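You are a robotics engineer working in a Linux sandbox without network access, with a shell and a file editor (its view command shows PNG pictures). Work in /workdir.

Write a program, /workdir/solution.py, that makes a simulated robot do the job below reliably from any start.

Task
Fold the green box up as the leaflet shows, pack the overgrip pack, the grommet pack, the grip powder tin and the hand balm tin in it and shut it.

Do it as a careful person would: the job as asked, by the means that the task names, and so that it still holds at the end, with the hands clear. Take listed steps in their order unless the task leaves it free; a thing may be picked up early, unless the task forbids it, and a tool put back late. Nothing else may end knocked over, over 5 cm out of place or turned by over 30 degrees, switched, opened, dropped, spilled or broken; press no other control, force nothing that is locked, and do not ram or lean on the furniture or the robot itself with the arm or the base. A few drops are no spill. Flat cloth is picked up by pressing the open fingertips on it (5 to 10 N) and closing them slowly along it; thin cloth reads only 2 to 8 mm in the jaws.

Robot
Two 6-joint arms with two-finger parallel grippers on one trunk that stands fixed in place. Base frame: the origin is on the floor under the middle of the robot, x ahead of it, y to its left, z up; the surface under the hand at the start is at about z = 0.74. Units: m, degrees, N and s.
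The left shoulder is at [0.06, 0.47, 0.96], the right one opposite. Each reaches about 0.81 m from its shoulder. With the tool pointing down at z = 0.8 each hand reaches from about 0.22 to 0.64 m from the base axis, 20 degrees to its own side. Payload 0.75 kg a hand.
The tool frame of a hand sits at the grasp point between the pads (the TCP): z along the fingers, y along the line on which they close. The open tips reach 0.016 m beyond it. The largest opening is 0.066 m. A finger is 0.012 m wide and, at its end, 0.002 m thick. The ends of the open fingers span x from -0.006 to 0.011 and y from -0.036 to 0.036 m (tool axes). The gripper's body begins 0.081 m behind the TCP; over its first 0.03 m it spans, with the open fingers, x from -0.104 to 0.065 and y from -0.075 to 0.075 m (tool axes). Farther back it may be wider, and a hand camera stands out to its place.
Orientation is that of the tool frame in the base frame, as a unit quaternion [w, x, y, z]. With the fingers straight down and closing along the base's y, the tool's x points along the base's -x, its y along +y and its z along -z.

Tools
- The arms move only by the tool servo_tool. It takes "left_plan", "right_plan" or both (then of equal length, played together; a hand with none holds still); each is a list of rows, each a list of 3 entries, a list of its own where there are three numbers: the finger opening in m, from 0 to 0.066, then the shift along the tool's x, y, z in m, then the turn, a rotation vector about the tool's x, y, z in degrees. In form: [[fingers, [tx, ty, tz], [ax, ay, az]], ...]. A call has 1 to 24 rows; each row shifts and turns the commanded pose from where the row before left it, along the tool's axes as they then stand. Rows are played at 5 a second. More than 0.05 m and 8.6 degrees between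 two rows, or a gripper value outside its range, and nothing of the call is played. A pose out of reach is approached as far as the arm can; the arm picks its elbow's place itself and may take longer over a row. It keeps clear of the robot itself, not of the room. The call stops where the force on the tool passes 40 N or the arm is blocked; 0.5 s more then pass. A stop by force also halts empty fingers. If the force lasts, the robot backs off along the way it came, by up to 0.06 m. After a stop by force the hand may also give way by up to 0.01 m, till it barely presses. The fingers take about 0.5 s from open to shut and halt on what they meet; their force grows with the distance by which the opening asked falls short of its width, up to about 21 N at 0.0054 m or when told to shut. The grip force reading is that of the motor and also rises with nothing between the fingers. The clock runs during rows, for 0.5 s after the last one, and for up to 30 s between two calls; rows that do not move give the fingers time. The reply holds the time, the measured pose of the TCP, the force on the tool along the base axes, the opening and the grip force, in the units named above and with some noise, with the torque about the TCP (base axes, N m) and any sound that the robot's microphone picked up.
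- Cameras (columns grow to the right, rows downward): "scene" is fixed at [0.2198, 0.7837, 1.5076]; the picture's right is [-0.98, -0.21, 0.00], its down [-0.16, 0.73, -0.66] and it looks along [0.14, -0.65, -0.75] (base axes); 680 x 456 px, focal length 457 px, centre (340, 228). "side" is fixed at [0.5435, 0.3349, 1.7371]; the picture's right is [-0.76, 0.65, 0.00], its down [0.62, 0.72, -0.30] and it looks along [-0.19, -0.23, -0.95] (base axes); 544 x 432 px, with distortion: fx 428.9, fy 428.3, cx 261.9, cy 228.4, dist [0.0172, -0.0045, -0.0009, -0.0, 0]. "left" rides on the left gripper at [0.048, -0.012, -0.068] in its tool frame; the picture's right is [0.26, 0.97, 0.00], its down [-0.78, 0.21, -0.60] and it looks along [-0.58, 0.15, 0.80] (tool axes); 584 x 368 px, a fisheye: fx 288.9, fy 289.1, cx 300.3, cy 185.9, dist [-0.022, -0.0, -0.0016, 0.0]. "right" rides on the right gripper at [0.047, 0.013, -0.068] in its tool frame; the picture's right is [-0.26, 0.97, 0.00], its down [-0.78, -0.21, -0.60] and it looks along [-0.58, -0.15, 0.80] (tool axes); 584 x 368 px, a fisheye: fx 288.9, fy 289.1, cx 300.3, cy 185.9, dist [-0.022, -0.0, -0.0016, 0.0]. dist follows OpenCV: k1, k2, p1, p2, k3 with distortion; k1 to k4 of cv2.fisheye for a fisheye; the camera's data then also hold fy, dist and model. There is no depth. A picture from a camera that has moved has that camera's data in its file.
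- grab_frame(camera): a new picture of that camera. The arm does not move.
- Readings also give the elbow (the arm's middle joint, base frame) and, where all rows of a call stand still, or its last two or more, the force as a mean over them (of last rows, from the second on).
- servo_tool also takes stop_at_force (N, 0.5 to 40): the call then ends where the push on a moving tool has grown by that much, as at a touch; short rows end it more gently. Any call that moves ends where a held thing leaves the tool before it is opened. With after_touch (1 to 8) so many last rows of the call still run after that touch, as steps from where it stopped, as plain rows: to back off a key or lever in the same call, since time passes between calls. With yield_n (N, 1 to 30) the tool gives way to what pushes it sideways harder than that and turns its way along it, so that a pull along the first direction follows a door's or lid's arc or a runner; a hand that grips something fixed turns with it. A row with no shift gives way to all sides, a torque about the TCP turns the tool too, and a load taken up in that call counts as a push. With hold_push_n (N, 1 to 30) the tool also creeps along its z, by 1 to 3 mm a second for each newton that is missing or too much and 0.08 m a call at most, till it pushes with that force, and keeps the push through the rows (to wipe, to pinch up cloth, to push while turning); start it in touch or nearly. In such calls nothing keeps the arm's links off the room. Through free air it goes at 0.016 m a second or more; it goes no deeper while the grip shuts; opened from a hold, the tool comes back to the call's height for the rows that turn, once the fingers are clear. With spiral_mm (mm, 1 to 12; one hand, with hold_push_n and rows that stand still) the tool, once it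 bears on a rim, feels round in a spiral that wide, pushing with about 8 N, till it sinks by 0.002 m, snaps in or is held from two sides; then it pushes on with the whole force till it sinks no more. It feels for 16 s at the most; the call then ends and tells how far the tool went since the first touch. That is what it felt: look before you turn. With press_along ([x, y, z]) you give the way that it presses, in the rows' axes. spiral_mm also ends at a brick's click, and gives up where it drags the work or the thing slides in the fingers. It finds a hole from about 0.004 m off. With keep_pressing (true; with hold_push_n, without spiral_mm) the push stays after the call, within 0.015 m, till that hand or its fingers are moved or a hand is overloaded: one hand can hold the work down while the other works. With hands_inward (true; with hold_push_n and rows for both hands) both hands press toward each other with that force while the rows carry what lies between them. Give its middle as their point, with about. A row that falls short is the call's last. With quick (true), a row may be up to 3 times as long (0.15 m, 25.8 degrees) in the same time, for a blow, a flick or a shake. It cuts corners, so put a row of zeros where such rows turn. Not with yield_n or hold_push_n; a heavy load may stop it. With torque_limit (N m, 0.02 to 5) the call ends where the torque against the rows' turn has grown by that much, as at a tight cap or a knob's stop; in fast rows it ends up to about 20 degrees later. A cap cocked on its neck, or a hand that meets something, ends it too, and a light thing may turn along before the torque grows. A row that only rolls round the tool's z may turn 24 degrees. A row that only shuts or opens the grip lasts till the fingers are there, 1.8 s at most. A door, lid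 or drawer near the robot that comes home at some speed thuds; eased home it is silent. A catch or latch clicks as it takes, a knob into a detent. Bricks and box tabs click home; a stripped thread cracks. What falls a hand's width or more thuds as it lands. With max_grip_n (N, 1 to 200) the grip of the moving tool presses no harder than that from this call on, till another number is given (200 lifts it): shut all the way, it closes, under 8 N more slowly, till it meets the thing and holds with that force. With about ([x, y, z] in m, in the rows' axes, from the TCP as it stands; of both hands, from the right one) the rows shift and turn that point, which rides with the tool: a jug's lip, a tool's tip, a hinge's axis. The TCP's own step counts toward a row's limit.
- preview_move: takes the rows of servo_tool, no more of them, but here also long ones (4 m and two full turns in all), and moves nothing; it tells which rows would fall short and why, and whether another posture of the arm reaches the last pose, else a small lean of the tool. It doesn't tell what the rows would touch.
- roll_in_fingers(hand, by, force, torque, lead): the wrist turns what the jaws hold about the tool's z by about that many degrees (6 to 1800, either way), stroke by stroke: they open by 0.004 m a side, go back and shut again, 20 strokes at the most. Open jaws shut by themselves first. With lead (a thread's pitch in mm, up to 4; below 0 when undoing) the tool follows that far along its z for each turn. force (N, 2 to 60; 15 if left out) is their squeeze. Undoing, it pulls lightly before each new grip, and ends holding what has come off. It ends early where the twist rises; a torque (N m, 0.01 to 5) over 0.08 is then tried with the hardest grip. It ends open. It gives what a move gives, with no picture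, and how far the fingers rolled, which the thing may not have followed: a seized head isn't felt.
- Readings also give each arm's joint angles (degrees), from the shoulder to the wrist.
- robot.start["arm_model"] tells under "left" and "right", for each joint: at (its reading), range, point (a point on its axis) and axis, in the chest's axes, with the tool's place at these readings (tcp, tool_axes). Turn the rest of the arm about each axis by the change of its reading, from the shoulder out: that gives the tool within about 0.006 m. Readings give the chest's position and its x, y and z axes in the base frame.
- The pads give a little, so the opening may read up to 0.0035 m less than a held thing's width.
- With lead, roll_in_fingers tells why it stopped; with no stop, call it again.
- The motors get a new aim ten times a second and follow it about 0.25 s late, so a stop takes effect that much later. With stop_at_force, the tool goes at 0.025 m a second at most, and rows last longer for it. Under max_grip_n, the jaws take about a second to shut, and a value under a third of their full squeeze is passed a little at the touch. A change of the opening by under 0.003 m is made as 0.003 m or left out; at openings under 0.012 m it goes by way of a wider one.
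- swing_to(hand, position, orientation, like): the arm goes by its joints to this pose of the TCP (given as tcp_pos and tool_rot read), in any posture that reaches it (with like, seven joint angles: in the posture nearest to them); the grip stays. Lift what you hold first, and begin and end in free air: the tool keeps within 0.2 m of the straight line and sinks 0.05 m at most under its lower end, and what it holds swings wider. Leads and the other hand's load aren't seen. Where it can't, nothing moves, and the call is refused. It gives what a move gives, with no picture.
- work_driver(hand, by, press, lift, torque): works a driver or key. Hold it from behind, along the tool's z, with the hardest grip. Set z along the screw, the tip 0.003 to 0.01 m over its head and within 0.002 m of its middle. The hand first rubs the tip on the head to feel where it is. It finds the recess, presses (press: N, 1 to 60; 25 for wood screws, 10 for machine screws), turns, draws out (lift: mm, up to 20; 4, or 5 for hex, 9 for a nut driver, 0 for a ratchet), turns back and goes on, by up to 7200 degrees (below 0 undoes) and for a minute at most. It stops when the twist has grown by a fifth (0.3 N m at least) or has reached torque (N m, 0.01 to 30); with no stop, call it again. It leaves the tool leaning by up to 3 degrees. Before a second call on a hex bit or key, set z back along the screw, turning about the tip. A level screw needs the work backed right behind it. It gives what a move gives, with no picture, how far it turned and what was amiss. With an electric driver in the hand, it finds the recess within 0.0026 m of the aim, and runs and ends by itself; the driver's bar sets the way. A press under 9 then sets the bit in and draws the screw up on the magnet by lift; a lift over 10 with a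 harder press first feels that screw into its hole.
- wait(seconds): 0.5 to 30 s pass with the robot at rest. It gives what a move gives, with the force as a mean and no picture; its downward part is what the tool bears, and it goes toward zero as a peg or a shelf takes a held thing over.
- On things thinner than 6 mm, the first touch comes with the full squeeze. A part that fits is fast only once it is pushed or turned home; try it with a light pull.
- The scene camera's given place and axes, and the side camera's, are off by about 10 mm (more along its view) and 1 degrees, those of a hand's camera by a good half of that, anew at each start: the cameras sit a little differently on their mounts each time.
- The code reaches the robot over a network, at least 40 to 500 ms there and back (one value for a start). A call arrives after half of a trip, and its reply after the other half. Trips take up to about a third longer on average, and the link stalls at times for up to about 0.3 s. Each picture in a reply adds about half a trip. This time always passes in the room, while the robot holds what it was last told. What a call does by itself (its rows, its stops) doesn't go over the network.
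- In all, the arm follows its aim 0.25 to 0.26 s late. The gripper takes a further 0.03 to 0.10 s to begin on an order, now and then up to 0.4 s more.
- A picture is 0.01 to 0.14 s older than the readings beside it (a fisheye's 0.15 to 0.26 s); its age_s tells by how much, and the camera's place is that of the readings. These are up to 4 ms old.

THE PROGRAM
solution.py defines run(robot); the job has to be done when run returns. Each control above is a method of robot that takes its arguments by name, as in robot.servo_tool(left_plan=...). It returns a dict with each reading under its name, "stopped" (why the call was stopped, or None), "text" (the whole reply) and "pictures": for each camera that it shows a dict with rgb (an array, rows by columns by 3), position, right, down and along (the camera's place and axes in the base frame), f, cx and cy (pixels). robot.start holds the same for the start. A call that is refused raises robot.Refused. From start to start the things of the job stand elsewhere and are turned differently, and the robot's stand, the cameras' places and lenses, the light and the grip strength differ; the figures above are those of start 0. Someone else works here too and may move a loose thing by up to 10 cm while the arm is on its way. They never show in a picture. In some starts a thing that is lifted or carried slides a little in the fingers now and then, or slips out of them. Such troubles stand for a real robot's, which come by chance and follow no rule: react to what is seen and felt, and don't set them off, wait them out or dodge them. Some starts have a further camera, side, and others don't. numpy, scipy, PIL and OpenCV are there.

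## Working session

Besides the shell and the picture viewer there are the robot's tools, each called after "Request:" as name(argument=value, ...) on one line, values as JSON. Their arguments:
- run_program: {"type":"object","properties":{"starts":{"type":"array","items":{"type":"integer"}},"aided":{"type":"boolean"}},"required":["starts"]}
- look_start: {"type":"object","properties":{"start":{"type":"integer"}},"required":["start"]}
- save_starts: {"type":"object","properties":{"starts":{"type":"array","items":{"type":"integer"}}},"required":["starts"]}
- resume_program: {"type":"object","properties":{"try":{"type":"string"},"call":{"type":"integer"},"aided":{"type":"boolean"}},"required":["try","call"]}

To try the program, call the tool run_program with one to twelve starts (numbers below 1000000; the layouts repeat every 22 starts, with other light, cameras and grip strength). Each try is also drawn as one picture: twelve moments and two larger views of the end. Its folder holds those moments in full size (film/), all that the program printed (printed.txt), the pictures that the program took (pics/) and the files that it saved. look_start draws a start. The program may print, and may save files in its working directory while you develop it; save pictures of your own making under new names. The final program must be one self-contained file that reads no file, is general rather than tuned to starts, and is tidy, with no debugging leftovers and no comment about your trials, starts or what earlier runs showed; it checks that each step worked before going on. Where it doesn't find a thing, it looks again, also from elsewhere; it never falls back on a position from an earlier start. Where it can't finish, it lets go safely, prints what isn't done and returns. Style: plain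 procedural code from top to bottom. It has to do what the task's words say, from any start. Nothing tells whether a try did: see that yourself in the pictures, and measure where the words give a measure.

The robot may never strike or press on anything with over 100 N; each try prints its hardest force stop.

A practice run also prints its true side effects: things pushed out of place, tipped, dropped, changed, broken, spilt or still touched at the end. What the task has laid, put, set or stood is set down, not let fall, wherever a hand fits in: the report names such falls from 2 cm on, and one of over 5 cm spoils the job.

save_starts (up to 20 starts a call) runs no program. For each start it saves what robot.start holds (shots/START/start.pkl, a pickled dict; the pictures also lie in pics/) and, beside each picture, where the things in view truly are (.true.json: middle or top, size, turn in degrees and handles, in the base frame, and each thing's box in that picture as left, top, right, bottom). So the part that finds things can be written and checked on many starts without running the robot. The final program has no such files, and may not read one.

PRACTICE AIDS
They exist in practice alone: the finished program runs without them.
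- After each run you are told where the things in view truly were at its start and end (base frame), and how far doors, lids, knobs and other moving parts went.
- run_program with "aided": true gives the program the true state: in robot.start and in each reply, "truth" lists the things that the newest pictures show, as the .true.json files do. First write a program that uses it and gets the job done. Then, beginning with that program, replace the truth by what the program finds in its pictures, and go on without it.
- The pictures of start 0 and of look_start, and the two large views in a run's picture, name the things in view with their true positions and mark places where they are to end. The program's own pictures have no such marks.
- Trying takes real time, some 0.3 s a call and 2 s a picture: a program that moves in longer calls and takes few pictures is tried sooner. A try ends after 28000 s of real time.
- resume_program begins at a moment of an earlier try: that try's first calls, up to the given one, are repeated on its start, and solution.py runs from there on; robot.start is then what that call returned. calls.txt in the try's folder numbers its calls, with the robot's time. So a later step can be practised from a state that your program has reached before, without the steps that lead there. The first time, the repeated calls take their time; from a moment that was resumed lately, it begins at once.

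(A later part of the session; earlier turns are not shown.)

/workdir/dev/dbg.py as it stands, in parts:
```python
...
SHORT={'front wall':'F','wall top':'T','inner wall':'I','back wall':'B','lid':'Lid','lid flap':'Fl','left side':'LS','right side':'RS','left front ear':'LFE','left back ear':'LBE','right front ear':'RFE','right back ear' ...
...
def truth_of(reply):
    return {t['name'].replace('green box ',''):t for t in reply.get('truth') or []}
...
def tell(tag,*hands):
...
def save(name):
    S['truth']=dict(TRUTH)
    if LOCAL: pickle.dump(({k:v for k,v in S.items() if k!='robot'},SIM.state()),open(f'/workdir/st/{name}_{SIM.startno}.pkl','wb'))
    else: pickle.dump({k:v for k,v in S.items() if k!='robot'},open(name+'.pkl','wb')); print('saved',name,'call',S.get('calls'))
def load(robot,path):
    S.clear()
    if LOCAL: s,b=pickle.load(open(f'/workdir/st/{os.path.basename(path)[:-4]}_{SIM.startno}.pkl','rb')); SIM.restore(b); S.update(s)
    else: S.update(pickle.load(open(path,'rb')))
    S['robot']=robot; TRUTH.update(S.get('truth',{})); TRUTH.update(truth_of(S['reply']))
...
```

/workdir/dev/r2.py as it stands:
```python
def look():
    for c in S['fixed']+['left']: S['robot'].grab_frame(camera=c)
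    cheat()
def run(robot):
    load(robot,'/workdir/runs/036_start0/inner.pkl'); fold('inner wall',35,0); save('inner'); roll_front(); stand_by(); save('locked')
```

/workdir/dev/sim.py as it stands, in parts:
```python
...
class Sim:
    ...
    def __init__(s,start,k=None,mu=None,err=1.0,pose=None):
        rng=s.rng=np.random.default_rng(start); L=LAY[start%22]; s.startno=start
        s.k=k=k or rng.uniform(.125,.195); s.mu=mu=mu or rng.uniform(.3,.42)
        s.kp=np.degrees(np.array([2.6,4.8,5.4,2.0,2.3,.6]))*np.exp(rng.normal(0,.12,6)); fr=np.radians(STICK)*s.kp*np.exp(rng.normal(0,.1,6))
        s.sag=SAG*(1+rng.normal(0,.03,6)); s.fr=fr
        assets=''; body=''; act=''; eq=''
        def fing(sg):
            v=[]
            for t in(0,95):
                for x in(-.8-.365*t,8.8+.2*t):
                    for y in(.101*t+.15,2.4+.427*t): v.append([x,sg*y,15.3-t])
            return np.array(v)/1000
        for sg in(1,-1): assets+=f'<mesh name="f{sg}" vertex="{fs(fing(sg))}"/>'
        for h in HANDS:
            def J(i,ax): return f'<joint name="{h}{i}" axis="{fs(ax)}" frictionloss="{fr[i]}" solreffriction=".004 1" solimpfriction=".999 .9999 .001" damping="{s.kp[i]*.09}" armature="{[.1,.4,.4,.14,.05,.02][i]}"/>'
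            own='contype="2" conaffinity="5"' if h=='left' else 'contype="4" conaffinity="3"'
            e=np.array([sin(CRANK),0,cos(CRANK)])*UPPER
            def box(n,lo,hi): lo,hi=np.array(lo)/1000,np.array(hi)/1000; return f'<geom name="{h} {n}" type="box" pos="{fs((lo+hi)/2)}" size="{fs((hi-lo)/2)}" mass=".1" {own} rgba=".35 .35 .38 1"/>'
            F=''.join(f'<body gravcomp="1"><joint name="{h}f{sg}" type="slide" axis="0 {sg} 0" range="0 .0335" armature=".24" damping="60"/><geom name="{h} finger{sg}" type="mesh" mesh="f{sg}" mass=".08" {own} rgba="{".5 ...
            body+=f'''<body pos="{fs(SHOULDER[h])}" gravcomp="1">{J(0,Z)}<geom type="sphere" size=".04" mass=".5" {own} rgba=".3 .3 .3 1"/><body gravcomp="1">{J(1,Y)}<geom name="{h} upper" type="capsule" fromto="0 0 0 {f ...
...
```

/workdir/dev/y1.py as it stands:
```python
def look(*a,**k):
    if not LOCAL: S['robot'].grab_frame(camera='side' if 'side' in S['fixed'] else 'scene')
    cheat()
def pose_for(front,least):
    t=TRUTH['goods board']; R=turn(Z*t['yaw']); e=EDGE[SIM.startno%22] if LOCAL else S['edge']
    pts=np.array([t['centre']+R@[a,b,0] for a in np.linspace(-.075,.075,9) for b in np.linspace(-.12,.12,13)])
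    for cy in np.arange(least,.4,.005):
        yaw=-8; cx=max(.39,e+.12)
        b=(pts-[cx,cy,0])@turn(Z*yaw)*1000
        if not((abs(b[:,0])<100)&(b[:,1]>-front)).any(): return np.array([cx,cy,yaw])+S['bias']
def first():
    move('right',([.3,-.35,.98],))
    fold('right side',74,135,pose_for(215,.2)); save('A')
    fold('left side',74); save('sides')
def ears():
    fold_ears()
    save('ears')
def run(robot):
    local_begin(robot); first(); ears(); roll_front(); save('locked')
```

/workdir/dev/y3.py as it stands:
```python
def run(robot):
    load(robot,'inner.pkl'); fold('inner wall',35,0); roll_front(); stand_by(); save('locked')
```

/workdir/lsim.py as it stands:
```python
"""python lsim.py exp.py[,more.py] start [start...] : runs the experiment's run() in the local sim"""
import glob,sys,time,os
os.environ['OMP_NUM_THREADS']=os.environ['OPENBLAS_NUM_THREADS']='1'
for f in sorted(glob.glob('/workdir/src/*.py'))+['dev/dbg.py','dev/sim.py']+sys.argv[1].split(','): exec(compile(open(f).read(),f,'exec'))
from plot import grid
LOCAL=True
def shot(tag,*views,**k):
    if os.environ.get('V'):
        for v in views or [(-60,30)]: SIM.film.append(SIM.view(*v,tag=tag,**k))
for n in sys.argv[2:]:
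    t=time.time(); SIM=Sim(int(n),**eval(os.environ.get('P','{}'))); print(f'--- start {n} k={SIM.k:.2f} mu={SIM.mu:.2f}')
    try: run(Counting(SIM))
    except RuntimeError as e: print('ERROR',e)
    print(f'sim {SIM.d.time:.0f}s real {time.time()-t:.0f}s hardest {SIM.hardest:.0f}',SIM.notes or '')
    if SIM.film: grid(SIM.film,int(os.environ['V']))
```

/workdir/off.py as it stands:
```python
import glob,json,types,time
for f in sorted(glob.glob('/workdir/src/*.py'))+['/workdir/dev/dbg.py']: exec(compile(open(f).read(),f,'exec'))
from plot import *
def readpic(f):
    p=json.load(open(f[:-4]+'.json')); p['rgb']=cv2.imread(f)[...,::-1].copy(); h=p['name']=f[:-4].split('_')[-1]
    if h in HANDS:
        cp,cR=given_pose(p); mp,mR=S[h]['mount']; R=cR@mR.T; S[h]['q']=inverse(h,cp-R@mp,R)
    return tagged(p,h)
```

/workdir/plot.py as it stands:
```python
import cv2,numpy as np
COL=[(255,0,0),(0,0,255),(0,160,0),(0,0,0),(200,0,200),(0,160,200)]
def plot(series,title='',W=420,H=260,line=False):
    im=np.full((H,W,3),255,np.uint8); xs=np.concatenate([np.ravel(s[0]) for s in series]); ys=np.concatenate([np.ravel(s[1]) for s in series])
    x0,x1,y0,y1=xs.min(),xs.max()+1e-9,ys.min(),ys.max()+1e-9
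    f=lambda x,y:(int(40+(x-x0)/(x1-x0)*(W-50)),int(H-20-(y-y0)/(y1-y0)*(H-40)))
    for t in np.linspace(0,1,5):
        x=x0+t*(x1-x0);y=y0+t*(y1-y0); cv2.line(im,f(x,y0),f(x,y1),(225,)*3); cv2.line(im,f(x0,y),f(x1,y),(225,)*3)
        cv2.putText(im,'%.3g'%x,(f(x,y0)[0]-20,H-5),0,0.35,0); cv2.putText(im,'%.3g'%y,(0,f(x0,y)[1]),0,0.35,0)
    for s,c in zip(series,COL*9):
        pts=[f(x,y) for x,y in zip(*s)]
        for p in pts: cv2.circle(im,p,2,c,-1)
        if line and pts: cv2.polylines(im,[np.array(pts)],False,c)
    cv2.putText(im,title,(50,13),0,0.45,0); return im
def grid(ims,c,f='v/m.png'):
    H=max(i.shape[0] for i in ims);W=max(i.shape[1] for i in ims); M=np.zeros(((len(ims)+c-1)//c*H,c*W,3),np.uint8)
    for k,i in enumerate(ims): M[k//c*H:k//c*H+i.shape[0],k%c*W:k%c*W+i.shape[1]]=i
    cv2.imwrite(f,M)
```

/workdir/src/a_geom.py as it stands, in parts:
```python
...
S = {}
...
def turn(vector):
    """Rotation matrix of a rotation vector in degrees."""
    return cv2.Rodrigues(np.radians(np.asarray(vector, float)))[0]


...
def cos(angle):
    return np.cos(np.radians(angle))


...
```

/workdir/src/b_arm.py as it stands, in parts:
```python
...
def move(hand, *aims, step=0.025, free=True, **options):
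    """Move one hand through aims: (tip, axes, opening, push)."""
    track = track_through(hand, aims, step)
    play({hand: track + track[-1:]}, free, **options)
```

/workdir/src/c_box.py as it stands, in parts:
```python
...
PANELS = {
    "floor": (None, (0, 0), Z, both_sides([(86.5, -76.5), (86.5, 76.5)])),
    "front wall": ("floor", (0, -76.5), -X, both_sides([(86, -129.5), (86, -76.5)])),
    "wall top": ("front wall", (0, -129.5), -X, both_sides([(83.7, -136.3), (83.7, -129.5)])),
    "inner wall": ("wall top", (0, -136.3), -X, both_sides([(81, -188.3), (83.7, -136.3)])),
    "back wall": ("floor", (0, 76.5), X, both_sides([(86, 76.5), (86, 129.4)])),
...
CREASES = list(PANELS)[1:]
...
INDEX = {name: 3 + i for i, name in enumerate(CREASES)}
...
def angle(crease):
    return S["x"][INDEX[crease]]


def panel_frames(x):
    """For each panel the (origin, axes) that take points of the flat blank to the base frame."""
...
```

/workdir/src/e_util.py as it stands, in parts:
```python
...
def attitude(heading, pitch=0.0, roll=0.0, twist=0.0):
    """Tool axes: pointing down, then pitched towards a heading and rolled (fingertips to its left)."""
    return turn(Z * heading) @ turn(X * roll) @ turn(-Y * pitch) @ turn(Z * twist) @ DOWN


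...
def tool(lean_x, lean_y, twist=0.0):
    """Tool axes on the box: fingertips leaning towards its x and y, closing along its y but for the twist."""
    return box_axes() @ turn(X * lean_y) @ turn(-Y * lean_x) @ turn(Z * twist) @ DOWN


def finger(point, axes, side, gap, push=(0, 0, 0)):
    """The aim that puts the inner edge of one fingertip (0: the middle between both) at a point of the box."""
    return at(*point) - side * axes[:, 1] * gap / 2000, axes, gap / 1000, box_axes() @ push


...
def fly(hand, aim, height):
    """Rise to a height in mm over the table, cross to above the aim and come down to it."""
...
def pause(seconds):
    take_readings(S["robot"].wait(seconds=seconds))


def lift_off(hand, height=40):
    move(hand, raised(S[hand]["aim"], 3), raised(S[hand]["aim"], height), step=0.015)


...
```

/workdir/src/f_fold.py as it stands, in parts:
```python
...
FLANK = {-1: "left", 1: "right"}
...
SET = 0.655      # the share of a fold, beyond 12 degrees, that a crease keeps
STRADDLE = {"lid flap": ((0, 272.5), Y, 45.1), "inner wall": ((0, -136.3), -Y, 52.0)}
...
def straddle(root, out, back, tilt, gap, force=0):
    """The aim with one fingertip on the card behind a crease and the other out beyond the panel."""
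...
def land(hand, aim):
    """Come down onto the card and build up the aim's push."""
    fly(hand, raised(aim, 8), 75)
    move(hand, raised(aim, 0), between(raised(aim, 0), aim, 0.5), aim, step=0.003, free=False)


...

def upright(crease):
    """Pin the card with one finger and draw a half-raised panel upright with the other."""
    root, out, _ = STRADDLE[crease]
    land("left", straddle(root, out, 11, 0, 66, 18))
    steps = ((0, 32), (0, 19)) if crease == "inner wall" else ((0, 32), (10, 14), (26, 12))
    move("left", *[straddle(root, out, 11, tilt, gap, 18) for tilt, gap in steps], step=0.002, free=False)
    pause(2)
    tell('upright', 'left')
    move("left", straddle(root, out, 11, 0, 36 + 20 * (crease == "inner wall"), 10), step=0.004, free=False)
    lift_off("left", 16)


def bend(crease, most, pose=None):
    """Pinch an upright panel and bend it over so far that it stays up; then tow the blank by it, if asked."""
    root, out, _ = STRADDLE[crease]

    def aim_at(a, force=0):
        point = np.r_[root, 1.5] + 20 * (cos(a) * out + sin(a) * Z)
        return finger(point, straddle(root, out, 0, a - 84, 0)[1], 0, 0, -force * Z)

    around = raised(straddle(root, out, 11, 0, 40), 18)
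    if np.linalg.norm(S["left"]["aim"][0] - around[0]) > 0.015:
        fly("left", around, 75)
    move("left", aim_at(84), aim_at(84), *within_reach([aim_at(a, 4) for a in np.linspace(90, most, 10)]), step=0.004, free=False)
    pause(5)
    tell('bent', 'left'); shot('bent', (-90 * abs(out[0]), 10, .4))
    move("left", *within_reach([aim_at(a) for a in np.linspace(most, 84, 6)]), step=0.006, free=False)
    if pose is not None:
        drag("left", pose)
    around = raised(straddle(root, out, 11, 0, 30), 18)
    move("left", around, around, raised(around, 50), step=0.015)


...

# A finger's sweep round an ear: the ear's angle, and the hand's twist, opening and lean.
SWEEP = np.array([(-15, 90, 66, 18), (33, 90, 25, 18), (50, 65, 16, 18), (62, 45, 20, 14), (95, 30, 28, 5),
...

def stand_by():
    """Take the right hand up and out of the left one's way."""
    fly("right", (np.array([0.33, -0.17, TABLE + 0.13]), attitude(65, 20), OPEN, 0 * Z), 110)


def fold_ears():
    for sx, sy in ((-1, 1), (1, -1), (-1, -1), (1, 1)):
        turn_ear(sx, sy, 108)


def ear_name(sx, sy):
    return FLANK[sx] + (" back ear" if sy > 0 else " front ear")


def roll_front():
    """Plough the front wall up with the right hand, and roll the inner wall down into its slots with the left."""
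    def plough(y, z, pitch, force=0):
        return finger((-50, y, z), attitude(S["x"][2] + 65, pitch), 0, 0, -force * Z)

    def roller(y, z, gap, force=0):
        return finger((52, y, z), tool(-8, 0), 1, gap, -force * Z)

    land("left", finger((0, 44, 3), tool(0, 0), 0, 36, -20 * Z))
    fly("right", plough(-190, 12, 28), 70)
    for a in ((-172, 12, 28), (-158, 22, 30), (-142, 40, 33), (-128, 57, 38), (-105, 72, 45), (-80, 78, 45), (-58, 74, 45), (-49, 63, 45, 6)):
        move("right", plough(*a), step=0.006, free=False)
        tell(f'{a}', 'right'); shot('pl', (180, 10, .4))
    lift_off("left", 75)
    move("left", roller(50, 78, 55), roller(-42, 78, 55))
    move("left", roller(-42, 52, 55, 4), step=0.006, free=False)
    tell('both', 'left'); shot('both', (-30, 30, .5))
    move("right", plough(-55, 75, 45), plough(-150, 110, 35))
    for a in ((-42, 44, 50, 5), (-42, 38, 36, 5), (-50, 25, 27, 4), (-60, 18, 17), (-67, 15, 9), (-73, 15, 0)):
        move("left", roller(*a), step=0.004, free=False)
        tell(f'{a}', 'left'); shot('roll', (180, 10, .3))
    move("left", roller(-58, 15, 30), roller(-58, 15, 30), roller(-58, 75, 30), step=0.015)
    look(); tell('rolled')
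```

Request:
resume_program(try="036_start0", call=191, aided=true)

```text
start 0: the program ran to its end; ended at 415 s after 33 calls; force stops 3, the hardest at 40 N; side effects: kit box is still touched; kit box inner is still touched; picture: runs/037_start0/film.png
truly, at the start (base frame, m): green box middle [0.35, 0.233, 0.741], turned -27.0 degrees; overgrip pack middle [0.346, -0.09, 0.758], turned -2.0 degrees; green box inside top [0.35, 0.234, 0.743], turned -27.0 degrees; grommet pack middle [0.426, -0.092, 0.758], turned -2.0 degrees; grip powder tin middle [0.342, -0.195, 0.758], turned -2.0 degrees; hand balm tin middle [0.422, -0.197, 0.758], turned -2.0 degrees; goods board middle [0.383, -0.146, 0.746], turned -2.0 degrees; green box front wall middle [0.303, 0.141, 0.741], turned to -0.0 degrees (shut 90.0, open 0.0); green box wall top middle [0.289, 0.114, 0.741], turned to -0.0 degrees (shut 90.0, open 0.0); green box right front ear middle [0.404, 0.09, 0.741], turned to -0.0 degrees (shut 90.0, open 0.0); green box inner wall middle [0.276, 0.088, 0.741], turned to -0.0 degrees (shut 90.0, open 0.0); green box right side middle [0.451, 0.182, 0.741], turned to -0.0 degrees (shut 90.0, open 0.0); green box left front ear middle [0.202, 0.193, 0.741], turned to -0.0 degrees (shut 90.0, open 0.0); green box left side middle [0.249, 0.284, 0.741], turned to -0.0 degrees (shut 90.0, open 0.0); box leaflet middle [0.64, 0.123, 0.873], turned -102.0 degrees; green box back wall middle [0.396, 0.325, 0.741], turned to -0.0 degrees (shut 90.0, open 0.0)
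truly, at the end (base frame, m): green box middle [0.402, 0.218, 0.741], turned -10.0 degrees; overgrip pack middle [0.346, -0.09, 0.758], turned -2.0 degrees; green box inside top [0.402, 0.22, 0.743], turned -10.0 degrees; grommet pack middle [0.426, -0.092, 0.758], turned -2.0 degrees; grip powder tin middle [0.342, -0.195, 0.758], turned -2.0 degrees; hand balm tin middle [0.422, -0.197, 0.758], turned -2.0 degrees; green box left front ear middle [0.319, 0.173, 0.777], turned to 118.1 degrees (shut 90.0, open 0.0); green box inner wall middle [0.394, 0.173, 0.818], turned to 29.9 degrees (shut 90.0, open 0.0); green box wall top middle [0.391, 0.153, 0.797], turned to 7.4 degrees (shut 90.0, open 0.0); green box back wall middle [0.42, 0.32, 0.741], turned to 0.0 degrees (shut 90.0, open 0.0); green box front wall middle [0.39, 0.148, 0.768], turned to 100.3 degrees (shut 90.0, open 0.0); green box right back ear middle [0.493, 0.294, 0.776], turned to 56.0 degrees (shut 90.0, open 0.0); green box left back ear middle [0.342, 0.319, 0.776], turned to 56.5 degrees (shut 90.0, open 0.0); green box left side middle [0.306, 0.235, 0.766], turned to 64.6 degrees (shut 90.0, open 0.0); green box right side middle [0.499, 0.202, 0.765], turned to 63.3 degrees (shut 90.0, open 0.0); green box right front ear middle [0.466, 0.146, 0.777], turned to 116.0 degrees (shut 90.0, open 0.0)
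truly, parts that move: green box front wall turns from 90 (shut) to 0 (open) degrees: -0 at the start, -0.8 to 100.4 on the way, 100.3 at the end; green box wall top turns from 90 (shut) to 0 (open) degrees: -0 at the start, -1.1 to 15.2 on the way, 7.4 at the end; green box right front ear turns from 90 (shut) to 0 (open) degrees: -0 at the start, -0 to 116.4 on the way, 116 at the end; green box inner wall turns from 90 (shut) to 0 (open) degrees: -0 at the start, -0 to 62 on the way, 29.9 at the end; green box right side turns from 90 (shut) to 0 (open) degrees: -0 at the start, -0 to 130.7 on the way, 63.3 at the end; green box left front ear turns from 90 (shut) to 0 (open) degrees: -0 at the start, -5.4 to 118.5 on the way, 118.1 at the end; green box left side turns from 90 (shut) to 0 (open) degrees: -0 at the start, -0 to 138.4 on the way, 64.6 at the end; green box back wall turns from 90 (shut) to 0 (open) degrees: -0 at the start, -0 to 0.4 on the way, 0 at the end
[370] upright: T=7 I=58 LS=78 RS=73 LFE=57 LBE=56 RFE=57 RBE=56 x=398 y=211 yaw=-9 |l miss -1,-0,2 g20/3 F 7,-8,16  
[374] rest: T=1 I=30 y=215  
[386] upright: T=14 I=62 |l miss 0,1,2 g20/2 F 9,-9,15  
[389] rest: T=4 I=34 x=400  
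saved inner call 211
[403] (-172, 12, 28): T=6 I=46 |r miss -3,-3,-6 g0/15 F -6,-18,6  
[404] (-158, 22, 30): F=1 T=11 I=57 |r miss -2,-3,-6 g0/14 F -5,-17,6  
[406] (-142, 40, 33): F=12 T=12 I=59 |r miss -2,-4,-10 g0/14 F 1,-2,-8  
[408] (-128, 57, 38): F=23 LS=77 |r miss -0,-7,-15 g0/15 F 7,15,-8  
[410] (-105, 72, 45): F=52 I=52 LS=66 RS=64 LFE=70 RFE=69 y=217 |r miss 1,-4,-8 g0/15 F -3,-15,7  
[411] (-80, 78, 45): F=75 T=10 I=47 LFE=83 RFE=82 |r miss 1,-4,-7 g0/14 F -5,-20,5  
[413] (-58, 74, 45): F=96 T=7 I=35 LFE=106 RFE=107 |r miss 0,-3,-2 g0/15 F -8,-30,10  
[414] STOP: F=100 I=30 LFE=118 RFE=116 x=402 stopped in row 4 (right hand): the force on the tool passed its limit at 40 N (the readings are from after the stop); the commanded pose is now the measured one 
^^^
  File "solution.py", line 289, in move
    play({hand: track + track[-1:]}, free, **options)
    ~~~~^^^^^^^^^^^^^^^^^^^^^^^^^^^^^^^^^^^^^^^^^^^^^
  File "solution.py", line 266, in play
    raise Setback(stopped)
<run_path>.Setback: stopped in row 4 (right hand): the force on the tool passed its limit at 40 N (the readings are from after the stop); the commanded pose is now the measured one
```

```bash
cd /workdir && python - <<'E'
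s=open('src/f_fold.py').read()
a=s.index('def upright'); b=s.index('def bend')
s=s[:a]+'''def upright(crease):
    """Pin the card with one finger and draw a half-raised panel upright with the other."""
    root, out, _ = STRADDLE[crease]
    back, steps = (14, [(0, 32), (0, 19)]) if crease == "inner wall" else (11, [(0, 32), (10, 14), (26, 12)])
    land("left", straddle(root, out, back, 0, 66, 18))
    move("left", *[straddle(root, out, back, tilt, gap, 18) for tilt, gap in steps], step=0.002, free=False)
    pause(2)
    tell('upright', 'left')
    move("left", straddle(root, out, back, 0, 55 if crease == "inner wall" else 36, 10), step=0.004, free=False)
    lift_off("left", 16)


'''+s[b:]
s=s.replace("""    def plough(y, z, pitch, force=0):
        return finger((-50, y, z), attitude(S["x"][2] + 65, pitch), 0, 0, -force * Z)
""","""    def plough(y, z, pitch, ahead=0, up=0):
        return finger((-50, y, z), attitude(S["x"][2] + 65, pitch), 0, 0, (0, ahead, up))
""")
s=s.replace("""    land("left", finger((0, 44, 3), tool(0, 0), 0, 36, -20 * Z))
    fly("right", plough(-190, 12, 28), 70)
    for a in ((-172, 12, 28), (-158, 22, 30), (-142, 40, 33), (-128, 57, 38), (-105, 72, 45), (-80, 78, 45), (-58, 74, 45), (-49, 63, 45, 6)):
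""","""    land("left", finger((0, 25, 3.5), tool(0, -20), 0, 0, -20 * Z))
    fly("right", plough(-192, 15, 28), 70)
    for a in ((-174, 16, 28, 2, 1), (-152, 30, 30, 5, 3), (-140, 48, 33, 5, 3), (-125, 63, 38, 6, 2), (-100, 75, 45, 6, -1), (-78, 75, 45, 5, -4),
              (-62, 69, 45, 3, -6), (-52, 61, 45, 1, -7)):
""")
open('src/f_fold.py','w').write(s)
E
sed -i "s/'inner wall',35,0/'inner wall',32,0/" dev/r2.py dev/y3.py
python lsim.py dev/y1.py,dev/y3.py 0 1 | cut -c1-150; ./mk dev/y1.py dev/x1.py dev/r2.py
```

```text
--- start 0 k=0.17 mu=0.33
[327] upright: T=59 I=9 LS=81 RS=77 LFE=58 LBE=56 RFE=57 RBE=59 x=385 y=206 yaw=-9 |l miss 0,-4,-0 g19/1 |F/L1:16 L1/T:6 I/L-1:3  
[331] rest: T=31 I=-0 y=214  
[342] upright: T=59 I=9 y=217 |l miss 0,-4,-0 g19/1 |F/L1:18 L1/T:1 I/L-1:3  
[345] rest: T=31 I=-0 y=225  
[357] upright: T=62 I=10 |l miss -0,-4,-0 g19/1 |F/L1:18 I/L-1:3  
[360] rest: T=32 I=-0 y=233  
[374] (-174, 16, 28, 2, 1): F=2 T=46 I=5 |r miss 1,2,3 g-2/16 |floor/L1:22 floor/L-1:4 I/R1:3  
[376] (-152, 30, 30, 5, 3): F=11 T=58 I=9 |r miss 2,4,7 g-2/15 |floor/L1:22 floor/L-1:4 I/R1:3  
[378] (-140, 48, 33, 5, 3): F=26 T=53 I=7 LS=76 RS=75 LFE=60 RFE=59 |r miss -1,5,10 g-2/16 |floor/L1:22 floor/L-1:4 I/R1:2  
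[379] (-125, 63, 38, 6, 2): F=39 T=51 LS=73 RS=71 LFE=67 RFE=65 |r miss -1,4,8 g-2/16 |floor/L1:22 floor/L-1:4 I/R1:3  
[381] (-100, 75, 45, 6, -1): F=52 T=55 RS=69 LFE=74 RFE=73 |r miss -1,2,3 g-2/15 |floor/L1:22 floor/L-1:4 I/R1:3 F/LFE:1  
[383] (-78, 75, 45, 5, -4): F=64 T=62 I=9 LFE=80 RFE=79 |r miss -1,2,1 g-2/15 |floor/L1:22 floor/L-1:4 I/R1:5 F/LFE:1 F/RFE:1  
[385] (-62, 69, 45, 3, -6): F=72 T=73 I=10 LS=80 RS=80 LFE=86 RFE=86 |r miss -1,0,0 g-2/16 |floor/L1:22 floor/L-1:4 I/R1:6 I/R-1:1 I/LFE:1 I/RFE:2  
[386] (-52, 61, 45, 1, -7): F=78 T=87 LS=88 RS=88 LFE=89 RFE=89 |r miss -1,0,-2 g-2/16 |floor/L1:22 floor/L-1:4 I/R1:4 I/R-1:4 I/LFE:2 I/RFE:2  
[393] both: T=86 I=24 LS=90 RS=90 |l miss -1,-0,0 g55/1 |I/L1:7 I/R1:1 I/R-1:2 F/LFE:1 F/RFE:1 I/LFE:8 I/RFE:8  
[397] (-42, 44, 50, 5): F=82 T=77 I=44 x=387 y=231 |l miss -1,1,-1 g49/1 |I/L1:7 F/LFE:1 F/RFE:1 I/LFE:8 I/RFE:8  
[399] (-42, 38, 36, 5): F=90 T=88 I=40 |l miss -1,-3,-2 g37/2 |I/L1:5 F/L-1:3 LFE/T:1 RFE/T:1  
[400] (-50, 25, 27, 4): T=94 I=55 y=233 |l miss -1,-2,1 g27/4 |I/L1:6 F/L-1:4 F/LFE:1 F/RFE:1 LFE/T:4 RFE/T:4  
[402] (-60, 18, 17): I=72 |l miss 1,-1,3 g18/5 |I/L1:6 F/L-1:4 F/LFE:1 F/RFE:1 LFE/T:4 RFE/T:4  
[403] (-67, 15, 9): T=90 I=90 |l miss 1,-1,0 g10/2 |I/L1:2 F/L-1:2 F/LFE:1 F/RFE:1 LFE/T:1 RFE/T:2  [['click']]
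[405] (-73, 15, 0):  |l miss 0,-1,0 g9/19 |I/L1:19 F/L-1:19 F/LFE:1 F/RFE:1 LFE/T:1 RFE/T:2 I/LFE:4 I/RFE:4  
[407] rolled:   
sim 410s real 14s hardest 37 
--- start 1 k=0.16 mu=0.41
[329] upright: T=61 I=10 LS=81 RS=81 LFE=58 LBE=57 RFE=56 RBE=57 x=391 y=214 yaw=-10 |l miss -1,-2,-1 g19/1 |F/L1:16 I/L-1:3  
[333] rest: T=32 I=-0 x=393 y=221  
[344] upright: T=61 I=10 |l miss -1,-3,-1 g19/1 |F/L1:17 I/L-1:3  
[347] rest: T=32 I=-0 x=395 y=230 yaw=-11  
[361] (-174, 16, 28, 2, 1): T=46 I=5 |r miss 0,1,3 g-2/16 |floor/L1:22 I/R1:4  
[363] (-152, 30, 30, 5, 3): F=9 T=59 I=9 |r miss 1,4,7 g-2/15 |floor/L1:22 I/R1:3  
[365] (-140, 48, 33, 5, 3): F=23 T=54 I=7 LS=78 RS=77 LFE=59 RFE=58 |r miss 1,4,8 g-2/16 |floor/L1:22 I/R1:2  
[367] (-125, 63, 38, 6, 2): F=38 T=50 I=6 LS=72 RS=71 LFE=66 RFE=65 |r miss 0,4,7 g-2/15 |floor/L1:23 I/R1:3  
[369] (-100, 75, 45, 6, -1): F=51 T=56 I=7 LFE=74 RFE=73 |r miss -0,1,2 g-2/15 |floor/L1:23 I/R1:4 F/LFE:1 F/RFE:1  
[371] (-78, 75, 45, 5, -4): F=65 T=63 I=9 LFE=80 RFE=80 |r miss -0,2,1 g-2/15 |floor/L1:22 I/R1:6 F/LFE:1 F/RFE:1  
[372] (-62, 69, 45, 3, -6): F=75 T=73 I=11 LS=82 RS=82 LFE=87 RFE=87 |r miss -0,1,2 g-2/16 |floor/L1:22 I/R1:6 I/R-1:2 I/LFE:2 I/RFE:2  
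[374] (-52, 61, 45, 1, -7): F=81 T=89 LS=89 RS=89 LFE=89 RFE=89 |r miss 0,-0,1 g-2/16 |floor/L1:22 I/R1:4 I/R-1:4 I/LFE:1 I/RFE:2  
[381] both: I=19 |l miss -1,-0,-1 g55/0 |I/L1:4 I/R1:2 I/R-1:4 F/LFE:1 F/RFE:1 I/LFE:6 I/RFE:6  
[384] (-42, 44, 50, 5): F=80 T=78 I=38 LS=90 RS=90 |l miss -1,-2,3 g49/0 |I/L1:10 F/LFE:1 F/RFE:1 I/LFE:10 I/RFE:10  
[386] (-42, 38, 36, 5): F=90 T=89 I=34 y=227 |l miss -0,-2,0 g36/2 |I/L1:5 F/L-1:2 LFE/T:1 RFE/T:1  
[388] (-50, 25, 27, 4): T=94 I=52 |l miss 1,-3,3 g27/4 |I/L1:7 F/L-1:5 F/LFE:1 F/RFE:1 LFE/T:5 RFE/T:5  
[389] (-60, 18, 17): I=73 y=231 |l miss 1,0,3 g18/4 |I/L1:6 F/L-1:3 F/LFE:2 F/RFE:1 LFE/T:6 RFE/T:2  
[391] (-67, 15, 9): T=90 I=90 |l miss 2,-1,1 g10/2 |I/L1:2 F/L-1:2 F/LFE:1 F/RFE:1 LFE/T:1 RFE/T:2  [['click']]
[392] (-73, 15, 0): y=230 |l miss 2,-1,1 g9/21 |I/L1:21 F/L-1:21 F/LFE:1 F/RFE:1 RFE/T:1 I/LFE:4 I/RFE:4  
[394] rolled:   
sim 397s real 12s hardest 29 
```

Request:
resume_program(try="036_start0", call=191, aided=true)

```text
start 0: the program ran to its end; ended at 427 s after 40 calls; force stops 1, the hardest at 40 N; side effects: kit box front is still touched; kit box roll is still touched; kit box inner is still touched; picture: runs/038_start0/film.png
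truly, at the start (base frame, m): green box middle [0.35, 0.233, 0.741], turned -27.0 degrees; overgrip pack middle [0.346, -0.09, 0.758], turned -2.0 degrees; green box inside top [0.35, 0.234, 0.743], turned -27.0 degrees; grommet pack middle [0.426, -0.092, 0.758], turned -2.0 degrees; grip powder tin middle [0.342, -0.195, 0.758], turned -2.0 degrees; hand balm tin middle [0.422, -0.197, 0.758], turned -2.0 degrees; goods board middle [0.383, -0.146, 0.746], turned -2.0 degrees; green box front wall middle [0.303, 0.141, 0.741], turned to -0.0 degrees (shut 90.0, open 0.0); green box wall top middle [0.289, 0.114, 0.741], turned to -0.0 degrees (shut 90.0, open 0.0); green box right front ear middle [0.404, 0.09, 0.741], turned to -0.0 degrees (shut 90.0, open 0.0); green box inner wall middle [0.276, 0.088, 0.741], turned to -0.0 degrees (shut 90.0, open 0.0); green box right side middle [0.451, 0.182, 0.741], turned to -0.0 degrees (shut 90.0, open 0.0); green box left front ear middle [0.202, 0.193, 0.741], turned to -0.0 degrees (shut 90.0, open 0.0); green box left side middle [0.249, 0.284, 0.741], turned to -0.0 degrees (shut 90.0, open 0.0); box leaflet middle [0.64, 0.123, 0.873], turned -102.0 degrees; green box back wall middle [0.396, 0.325, 0.741], turned to -0.0 degrees (shut 90.0, open 0.0)
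truly, at the end (base frame, m): green box middle [0.406, 0.203, 0.742], turned -7.0 degrees; overgrip pack middle [0.346, -0.09, 0.758], turned -2.0 degrees; green box inside top [0.406, 0.204, 0.743], turned -7.0 degrees; grommet pack middle [0.426, -0.092, 0.758], turned -2.0 degrees; grip powder tin middle [0.342, -0.195, 0.758], turned -2.0 degrees; hand balm tin middle [0.422, -0.197, 0.758], turned -2.0 degrees; green box right front ear middle [0.468, 0.146, 0.767], turned to 145.0 degrees (shut 90.0, open 0.0); green box inner wall middle [0.399, 0.148, 0.796], turned to 100.8 degrees (shut 90.0, open 0.0); green box wall top middle [0.396, 0.123, 0.798], turned to 4.7 degrees (shut 90.0, open 0.0); green box front wall middle [0.396, 0.125, 0.768], turned to 85.9 degrees (shut 90.0, open 0.0); green box right side middle [0.49, 0.192, 0.768], turned to 92.4 degrees (shut 90.0, open 0.0); green box left front ear middle [0.332, 0.162, 0.767], turned to 143.4 degrees (shut 90.0, open 0.0); green box right back ear middle [0.477, 0.284, 0.767], turned to 56.0 degrees (shut 90.0, open 0.0); green box left side middle [0.321, 0.213, 0.768], turned to 92.2 degrees (shut 90.0, open 0.0); box leaflet middle [0.64, 0.123, 0.873], turned -102.0 degrees; green box back wall middle [0.418, 0.305, 0.741], turned to -0.0 degrees (shut 90.0, open 0.0)
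truly, parts that move: green box front wall turns from 90 (shut) to 0 (open) degrees: -0 at the start, -0.7 to 85.9 on the way, 85.9 at the end; green box wall top turns from 90 (shut) to 0 (open) degrees: -0 at the start, -0 to 14.6 on the way, 4.7 at the end; green box right front ear turns from 90 (shut) to 0 (open) degrees: -0 at the start, -0 to 145.9 on the way, 145 at the end; green box inner wall turns from 90 (shut) to 0 (open) degrees: -0 at the start, -0 to 100.8 on the way, 100.8 at the end; green box right side turns from 90 (shut) to 0 (open) degrees: -0 at the start, -0 to 92.5 on the way, 92.4 at the end; green box left front ear turns from 90 (shut) to 0 (open) degrees: -0 at the start, -0 to 144 on the way, 143.4 at the end; green box left side turns from 90 (shut) to 0 (open) degrees: -0 at the start, -0 to 92.4 on the way, 92.2 at the end; green box back wall turns from 90 (shut) to 0 (open) degrees: -0 at the start, -0 to -0 on the way, -0 at the end
[370] upright: T=12 I=57 LS=78 RS=73 LFE=57 LBE=56 RFE=57 RBE=56 x=398 y=205 yaw=-8 |l miss -2,-5,2 g19/0 F 9,-15,13  
[374] rest: T=1 I=30 x=401 y=214  
[386] upright: T=15 I=66 |l miss 1,1,2 g20/2 F 7,-7,14  
[389] rest: T=4 I=35  
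saved inner call 211
[402] (-174, 16, 28, 2, 1): T=6 I=46 |r miss -4,-1,-4 g0/15 F -7,-17,6  
[404] (-152, 30, 30, 5, 3): F=8 T=12 I=62 |r miss -4,3,1 g0/14 F -6,-19,4  
[406] (-140, 48, 33, 5, 3): F=20 I=61 |r miss -4,3,0 g0/14 F 3,5,-8  
[408] (-125, 63, 38, 6, 2): T=14 I=76 |r miss -5,3,2 g0/14 F 7,15,-6  
[409] (-100, 75, 45, 6, -1): F=26 I=89 LS=75 LFE=58 |r miss -6,-0,-6 g0/14 F -2,-16,6  
[411] (-78, 75, 45, 5, -4): F=45 I=92 LS=73 LFE=76 RFE=77 |r miss -6,1,-3 g0/15 F -6,-20,8  
[413] (-62, 69, 45, 3, -6): F=61 LFE=101 RFE=102 |r miss -6,3,2 g0/14 F -5,-18,11  
[414] (-52, 61, 45, 1, -7): F=72 T=13 LS=77 RS=77 LFE=118 RFE=119 |r miss -6,5,7 g0/14 F -5,-15,12  
[421] both: LS=78 RS=78 LFE=120 RFE=122 |l miss -1,-0,12 g56/2 F 0,1,22  
[424] (-42, 44, 50, 5): F=85 I=94 LS=92 RS=92 LFE=144 RFE=146 x=403 y=205 |l miss 3,2,11 g52/4 F 8,-4,22  
[426] (-42, 38, 36, 5): T=5 I=101 |l miss 3,-4,17 g51/21 F 11,-10,14  
[427] STOP: x=406 y=203 stopped in row 5 (left hand): the force on the tool passed its limit at 40 N (the readings are from after the stop); the commanded pose is now the measured one 
^^^^
  File "solution.py", line 289, in move
    play({hand: track + track[-1:]}, free, **options)
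    ~~~~^^^^^^^^^^^^^^^^^^^^^^^^^^^^^^^^^^^^^^^^^^^^^
  File "solution.py", line 266, in play
    raise Setback(stopped)
<run_path>.Setback: stopped in row 5 (left hand): the force on the tool passed its limit at 40 N (the readings are from after the stop); the commanded pose is now the measured one
```

```bash
cd /workdir && cat > t19.py <<'E'
from off import *
import sys
for run in sys.argv[1:]:
  L=pickle.load(open(f'runs/{run}/log.pkl','rb')); T={}
  for r in L:
    T.update(truth_of(r)); x=np.zeros(83)
    for n in CREASES:
        if n in T: x[INDEX[n]]=T[n]['now']
    if x[INDEX['front wall']]<5: continue
    fr=panel_frames(x); o,R=fr['left front ear']
    pts=np.array([(-137.8,-113,0),(-128.3,-133.2,0),(-137.8,-133.2,0),(-89.5,-133.2,0),(-137.8,-73.3,0)])/1000@R.T+o
    s=' '.join(f"{SHORT[n]}={x[INDEX[n]]:.1f}" for n in('front wall','wall top','inner wall','left side','left front ear'))
    for n in('front wall','inner wall'):
        o,R=fr[n]; q=(pts-o)@R*1000; s+=f' |{SHORT[n]} '+' '.join(f'{a[2]:.1f}@{-a[1]:.0f}' for a in q)
    print(s)
E
python t19.py 037_start0 038_start0
```

```text
F=11.8 T=12.1 I=58.7 LS=78.4 LFE=56.5 |F 51.9@106 43.8@116 52.9@118 6.6@108 49.8@84 |I 44.6@174 32.8@170 34.0@179 27.9@132 65.5@165
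F=23.1 T=13.2 I=58.0 LS=77.0 LFE=57.1 |F 45.7@116 36.4@124 44.9@128 1.6@109 47.2@93 |I 33.3@172 22.8@165 22.1@175 25.6@128 55.4@166
F=52.5 T=11.9 I=52.1 LS=65.6 LFE=70.2 |F 29.7@132 23.8@136 29.1@142 2.3@108 31.0@112 |I 16.1@160 10.3@156 6.5@164 26.1@125 35.0@152
F=75.3 T=10.0 I=46.8 LS=65.5 LFE=82.7 |F 14.2@138 11.6@138 13.8@147 2.7@104 14.9@121 |I 5.7@148 4.0@146 -1.8@153 27.7@120 20.4@139
F=96.5 T=6.6 I=34.9 LS=66.7 LFE=106.1 |F 7.1@140 12.8@140 11.8@148 16.8@104 -2.2@124 |I 2.3@143 6.8@147 0.3@153 33.3@123 6.1@125
F=100.4 T=7.4 I=29.8 LS=64.7 LFE=118.5 |F 10.7@141 20.4@142 18.8@150 26.7@107 -5.2@123 |I 5.1@146 12.3@152 6.0@158 38.2@129 3.3@122
F=7.5 T=11.9 I=62.2 LS=78.4 LFE=56.5 |F 54.0@102 46.7@113 55.9@114 9.0@108 50.2@80 |I 46.8@178 34.9@173 36.3@183 29.3@136 67.5@168
F=20.2 T=12.1 I=60.6 LS=78.4 LFE=56.5 |F 46.9@114 37.5@122 46.3@125 1.9@109 48.3@91 |I 35.0@173 24.1@167 23.7@176 26.0@129 57.2@168
F=20.0 T=14.2 I=76.3 LS=78.1 LFE=56.6 |F 47.2@114 37.9@122 46.7@125 2.3@109 48.3@91 |I 22.2@182 13.8@173 10.5@181 27.1@137 45.0@183
F=26.5 T=14.2 I=89.1 LS=74.8 LFE=57.9 |F 44.2@119 35.2@126 43.4@130 1.7@109 45.7@96 |I 7.3@182 2.0@171 -3.8@178 26.0@143 29.1@188
F=44.7 T=14.1 I=92.4 LS=73.2 LFE=76.2 |F 38.4@123 32.6@124 39.1@131 6.2@98 37.2@109 |I 1.8@175 2.5@169 -5.5@174 35.0@151 16.1@178
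F=61.1 T=13.3 I=92.3 LS=73.2 LFE=101.3 |F 38.8@124 40.6@119 45.0@127 22.7@87 26.5@118 |I 1.6@175 5.8@178 -3.0@181 42.0@170 10.8@165
F=71.8 T=12.9 I=92.2 LS=77.0 LFE=118.1 |F 38.9@125 46.3@117 49.2@125 34.5@81 18.7@123 |I 1.4@175 7.1@185 -2.1@185 44.9@183 8.2@156
F=72.1 T=12.9 I=92.3 LS=77.5 LFE=118.8 |F 39.0@124 46.5@116 49.4@125 34.9@80 18.4@123 |I 1.4@175 7.3@185 -1.9@185 45.2@183 8.1@156
F=72.2 T=12.9 I=92.5 LS=77.8 LFE=119.1 |F 39.0@124 46.7@116 49.5@125 35.1@80 18.4@123 |I 1.4@176 7.4@185 -1.9@186 45.3@184 7.9@156
F=72.5 T=12.9 I=93.0 LS=78.5 LFE=120.1 |F 39.2@124 47.1@115 49.9@124 35.7@79 18.2@123 |I 1.3@176 7.4@186 -1.9@186 45.4@185 7.6@156
F=76.9 T=12.8 I=93.5 LS=82.4 LFE=128.1 |F 39.4@124 49.9@114 52.1@123 41.2@76 14.6@125 |I 1.2@176 7.8@189 -1.6@189 46.2@191 6.7@152
F=84.8 T=12.3 I=94.0 LS=92.0 LFE=143.7 |F 39.6@124 54.9@112 55.8@122 51.4@74 7.8@127 |I 1.4@176 8.0@194 -1.4@193 46.0@202 6.7@145
F=85.9 T=4.9 I=100.7 LS=92.4 LFE=144.0 |F 38.8@124 54.4@113 55.1@122 51.6@74 6.9@127 |I 1.4@176 7.9@194 -1.4@193 45.9@202 6.9@145
F=85.9 T=4.7 I=100.8 LS=92.2 LFE=143.5 |F 38.6@124 54.1@113 54.8@123 51.3@74 6.9@127 |I 1.4@176 8.0@194 -1.3@192 46.0@202 6.9@145
```

View /workdir/runs/038_start0/film.png

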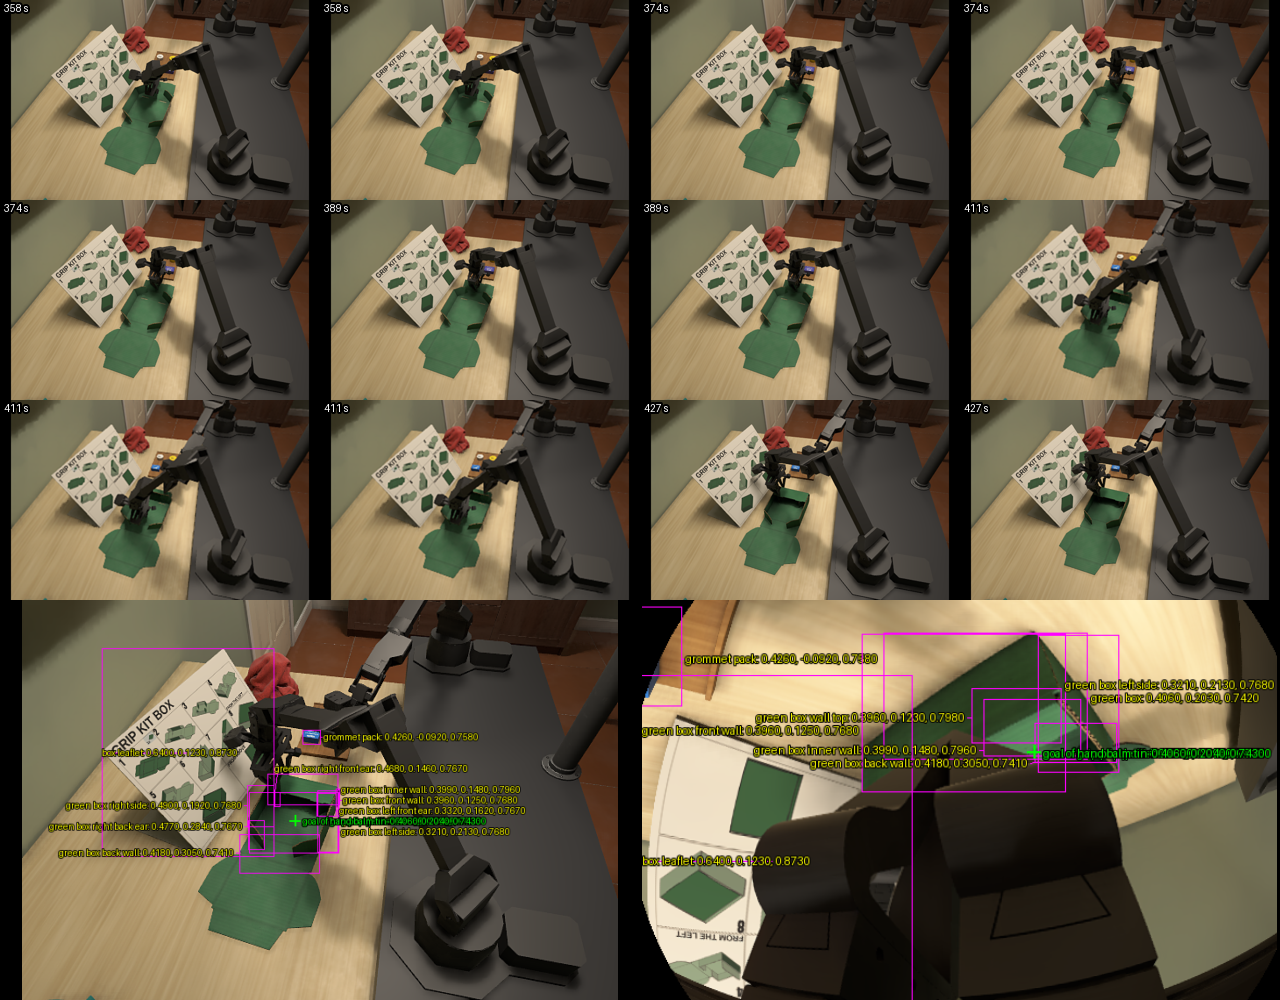

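```bash
cd /workdir
python - <<'E'
s=open('dev/sim.py').read()
s=s.replace("rng.uniform(.3,.42)","rng.uniform(.36,.54)")
open('dev/sim.py','w').write(s)
s=open('src/f_fold.py').read()
a=s.index("# A finger's sweep"); b=s.index('def stand_by')
s=s[:a]+'''# A finger's sweeps round an ear: the ear's angle, and the hand's twist, opening, lean and tilt.
FIRST_SWEEP = np.array([(-15, 90, 66, 18, 2), (33, 90, 25, 18, 2), (50, 65, 16, 18, 2), (62, 45, 20, 14, 2),
                        (95, 30, 28, 5, 2), (108, 20, 33, 0, 2), (132, 10, 46, 0, 2)]).T
SECOND_SWEEP = np.array([(42, 146, 65, 14, 3), (70, 136, 46, 14, 3), (100, 112, 31, 14, 6), (125, 78, 37, 14, 12),
                         (148, 63, 59, 14, 15), (160, 63, 66, 14, 15)]).T


def turn_ear(sx, sy, most):
    """Pin the card beside an ear with one finger, and sweep the ear in with the other like a pair of compasses."""
    rest = angle(ear_name(sx, sy))
    second = rest > 48
    sweep = SECOND_SWEEP if second else FIRST_SWEEP
    pin = (10, 60) if second else (max(36, 27 + 53 * cos(angle(FLANK[sx] + " side"))), 119)
    flip = -1 if second and sx * sy > 0 else 1

    def aim_at(a, force=16):
        twist, gap, lean, tilt = (np.interp(a, sweep[0], row) for row in sweep[1:])
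        axes = tool(0, 0, twist * sx * sy) @ turn(X * tilt * sy) @ turn(Y * (lean * sx - 4 * flip)) * [flip, flip, 1]
        return finger((pin[0] * sx, pin[1] * sy, 4), axes, sy * flip, gap, -force * Z)

    land("left", aim_at(rest - 22))
    for aa in np.array_split(np.linspace(rest - 10, most, 20), 4):
        move("left", *[aim_at(a) for a in aa], step=0.006, free=False)
        tell(f'ear {aa[-1]:.0f}', 'left'); shot('ear', (-60, 40, .45))
    pause(4)
    move("left", *[aim_at(a, 10) for a in np.linspace(most, SET * (most - 12) - 8, 5)], step=0.01, free=False)
    lift_off("left", 70)
    look(); tell('rest')


'''+s[b:]
s=s.replace("""        turn_ear(sx, sy, 108)
""","""        turn_ear(sx, sy, 112)
        turn_ear(sx, sy, 148)
""")
open('src/f_fold.py','w').write(s)
E
cat > dev/y3.py <<'E'
def setmu(mu):
    for n in PANELS: SIM.m.geom_friction[SIM.m.geom(n).id,0]=mu
def run(robot):
    load(robot,'ears.pkl'); setmu(.48)
    for sx, sy in ((-1, 1), (1, -1), (-1, -1), (1, 1)): turn_ear(sx,sy,148)
    save('ears2')
E
python lsim.py dev/y1.py,dev/y3.py 0 1 | cut -c1-150
```

```text
--- start 0 k=0.17 mu=0.41
[256] ear 67: LS=80 RS=77 LFE=58 LBE=72 RFE=57 RBE=59 x=385 y=200 yaw=-8 |l miss -0,-1,1 g47/2 |floor/L1:20  
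[258] ear 94: LS=82 LBE=98 |l miss 0,-1,1 g32/1 |floor/L1:19 LBE/L-1:1  
[261] ear 121: LS=79 LBE=124 |l miss 2,-2,1 g35/2 |floor/L1:17 LBE/L-1:1  
[263] ear 148: LS=78 LBE=146 |l miss 4,-2,1 g59/2 |floor/L1:15 LBE/L-1:1  
[272] rest: LS=81 LBE=86 x=368 y=187 yaw=-7  
[281] ear 68: RFE=72 |l miss -2,0,-0 g47/0 |floor/L-1:19  
[283] ear 95: RFE=98 |l miss -2,2,-0 g32/1 |L1/RFE:1 floor/L-1:20  
[285] ear 121: RS=76 RFE=121 |l miss -4,2,-0 g35/0 |L1/RFE:1 floor/L-1:28  
[287] ear 148: RFE=144 y=185 |l miss -5,2,0 g59/1 |L1/RFE:1 floor/L-1:31  
[297] rest: RS=77 RFE=85 x=376 y=187 yaw=-5  
[307] ear 69: LFE=72 |l miss -0,1,-0 g47/1 |floor/L1:18  
[309] ear 95: LS=79 LFE=98 |l miss -1,2,0 g34/1 |floor/L1:15 L-1/LFE:1  
[312] ear 122: LFE=124 |l miss 2,3,0 g36/3 |floor/L1:21 L-1/LFE:1  
[314] ear 148: LS=78 LFE=145 |l miss 5,2,0 g59/1 |floor/L1:15 L-1/LFE:1  
[323] rest: LS=81 LFE=86 x=371 y=195 yaw=-8  
[331] ear 70: RBE=70 |l miss 1,1,0 g46/1 |floor/L-1:22  
[333] ear 96: RBE=96 |l miss 0,-1,0 g33/0 |L1/RBE:1 floor/L-1:23  
[336] ear 122: RBE=121 |l miss -2,-2,1 g36/0 |L1/RBE:1 floor/L-1:26  
[338] ear 148: RS=75 RBE=144 |l miss -4,-2,1 g59/2 |L1/RBE:1 floor/L-1:29  
[348] rest: RS=77 RBE=85 x=373 y=190  
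sim 348s real 12s hardest 37 
--- start 1 k=0.16 mu=0.53
[258] ear 68: LS=81 RS=81 LFE=58 LBE=71 RFE=56 RBE=57 x=392 y=207 yaw=-9 |l miss -1,1,-0 g47/2 |floor/L1:17  
[260] ear 95: LS=82 LBE=97 |l miss -1,1,-0 g32/1 |floor/L1:17 LBE/L-1:1  
[263] ear 121: LS=80 LBE=123 |l miss 1,-0,0 g35/1 |floor/L1:15 LBE/L-1:1  
[265] ear 148: LS=78 LBE=147 |l miss 3,-0,0 g59/1 |floor/L1:13 LBE/L-1:1  
[275] rest: LS=81 LBE=87 x=377 y=194 yaw=-8  
[283] ear 67: RFE=70 |l miss -1,1,-1 g47/1 |floor/L-1:15  
[285] ear 94: RFE=96 |l miss -2,2,-1 g33/0 |L1/RFE:1 floor/L-1:17  
[288] ear 121: RS=79 RFE=122 |l miss -4,3,-1 g36/0 |L1/RFE:1 floor/L-1:20  
[290] ear 148: RS=78 RFE=145 |l miss -5,3,-1 g59/1 |L1/RFE:1 floor/L-1:22  
[299] rest: RS=81 RFE=85 x=387 y=196 yaw=-6  
[309] ear 69: LFE=69 |l miss -1,0,-1 g46/1 |floor/L1:16  
[311] ear 95: LFE=96 |l miss -1,1,-1 g34/1 |floor/L1:11 L-1/LFE:1  
[314] ear 122: LS=79 LFE=123 |l miss 1,2,-1 g37/2 |floor/L1:16 L-1/LFE:1  
[316] ear 148: LFE=145 |l miss 3,2,-1 g59/1 |floor/L1:13 L-1/LFE:1  
[326] rest: LS=81 LFE=86 x=382 y=207 yaw=-8  
[334] ear 69: RBE=71 |l miss -0,1,-0 g47/0 |floor/L-1:17  
[336] ear 95: RBE=97 |l miss 0,-0,0 g35/0 |L1/RBE:1 floor/L-1:17  
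[339] ear 122: RS=79 RBE=123 |l miss -3,-2,0 g37/1 |L1/RBE:1 floor/L-1:19  
[341] ear 148: RS=78 RBE=144 |l miss -5,-1,-0 g59/0 |L1/RBE:1 floor/L-1:28  
[350] rest: RS=81 RBE=85 x=385 y=202  
sim 350s real 12s hardest 29 
```

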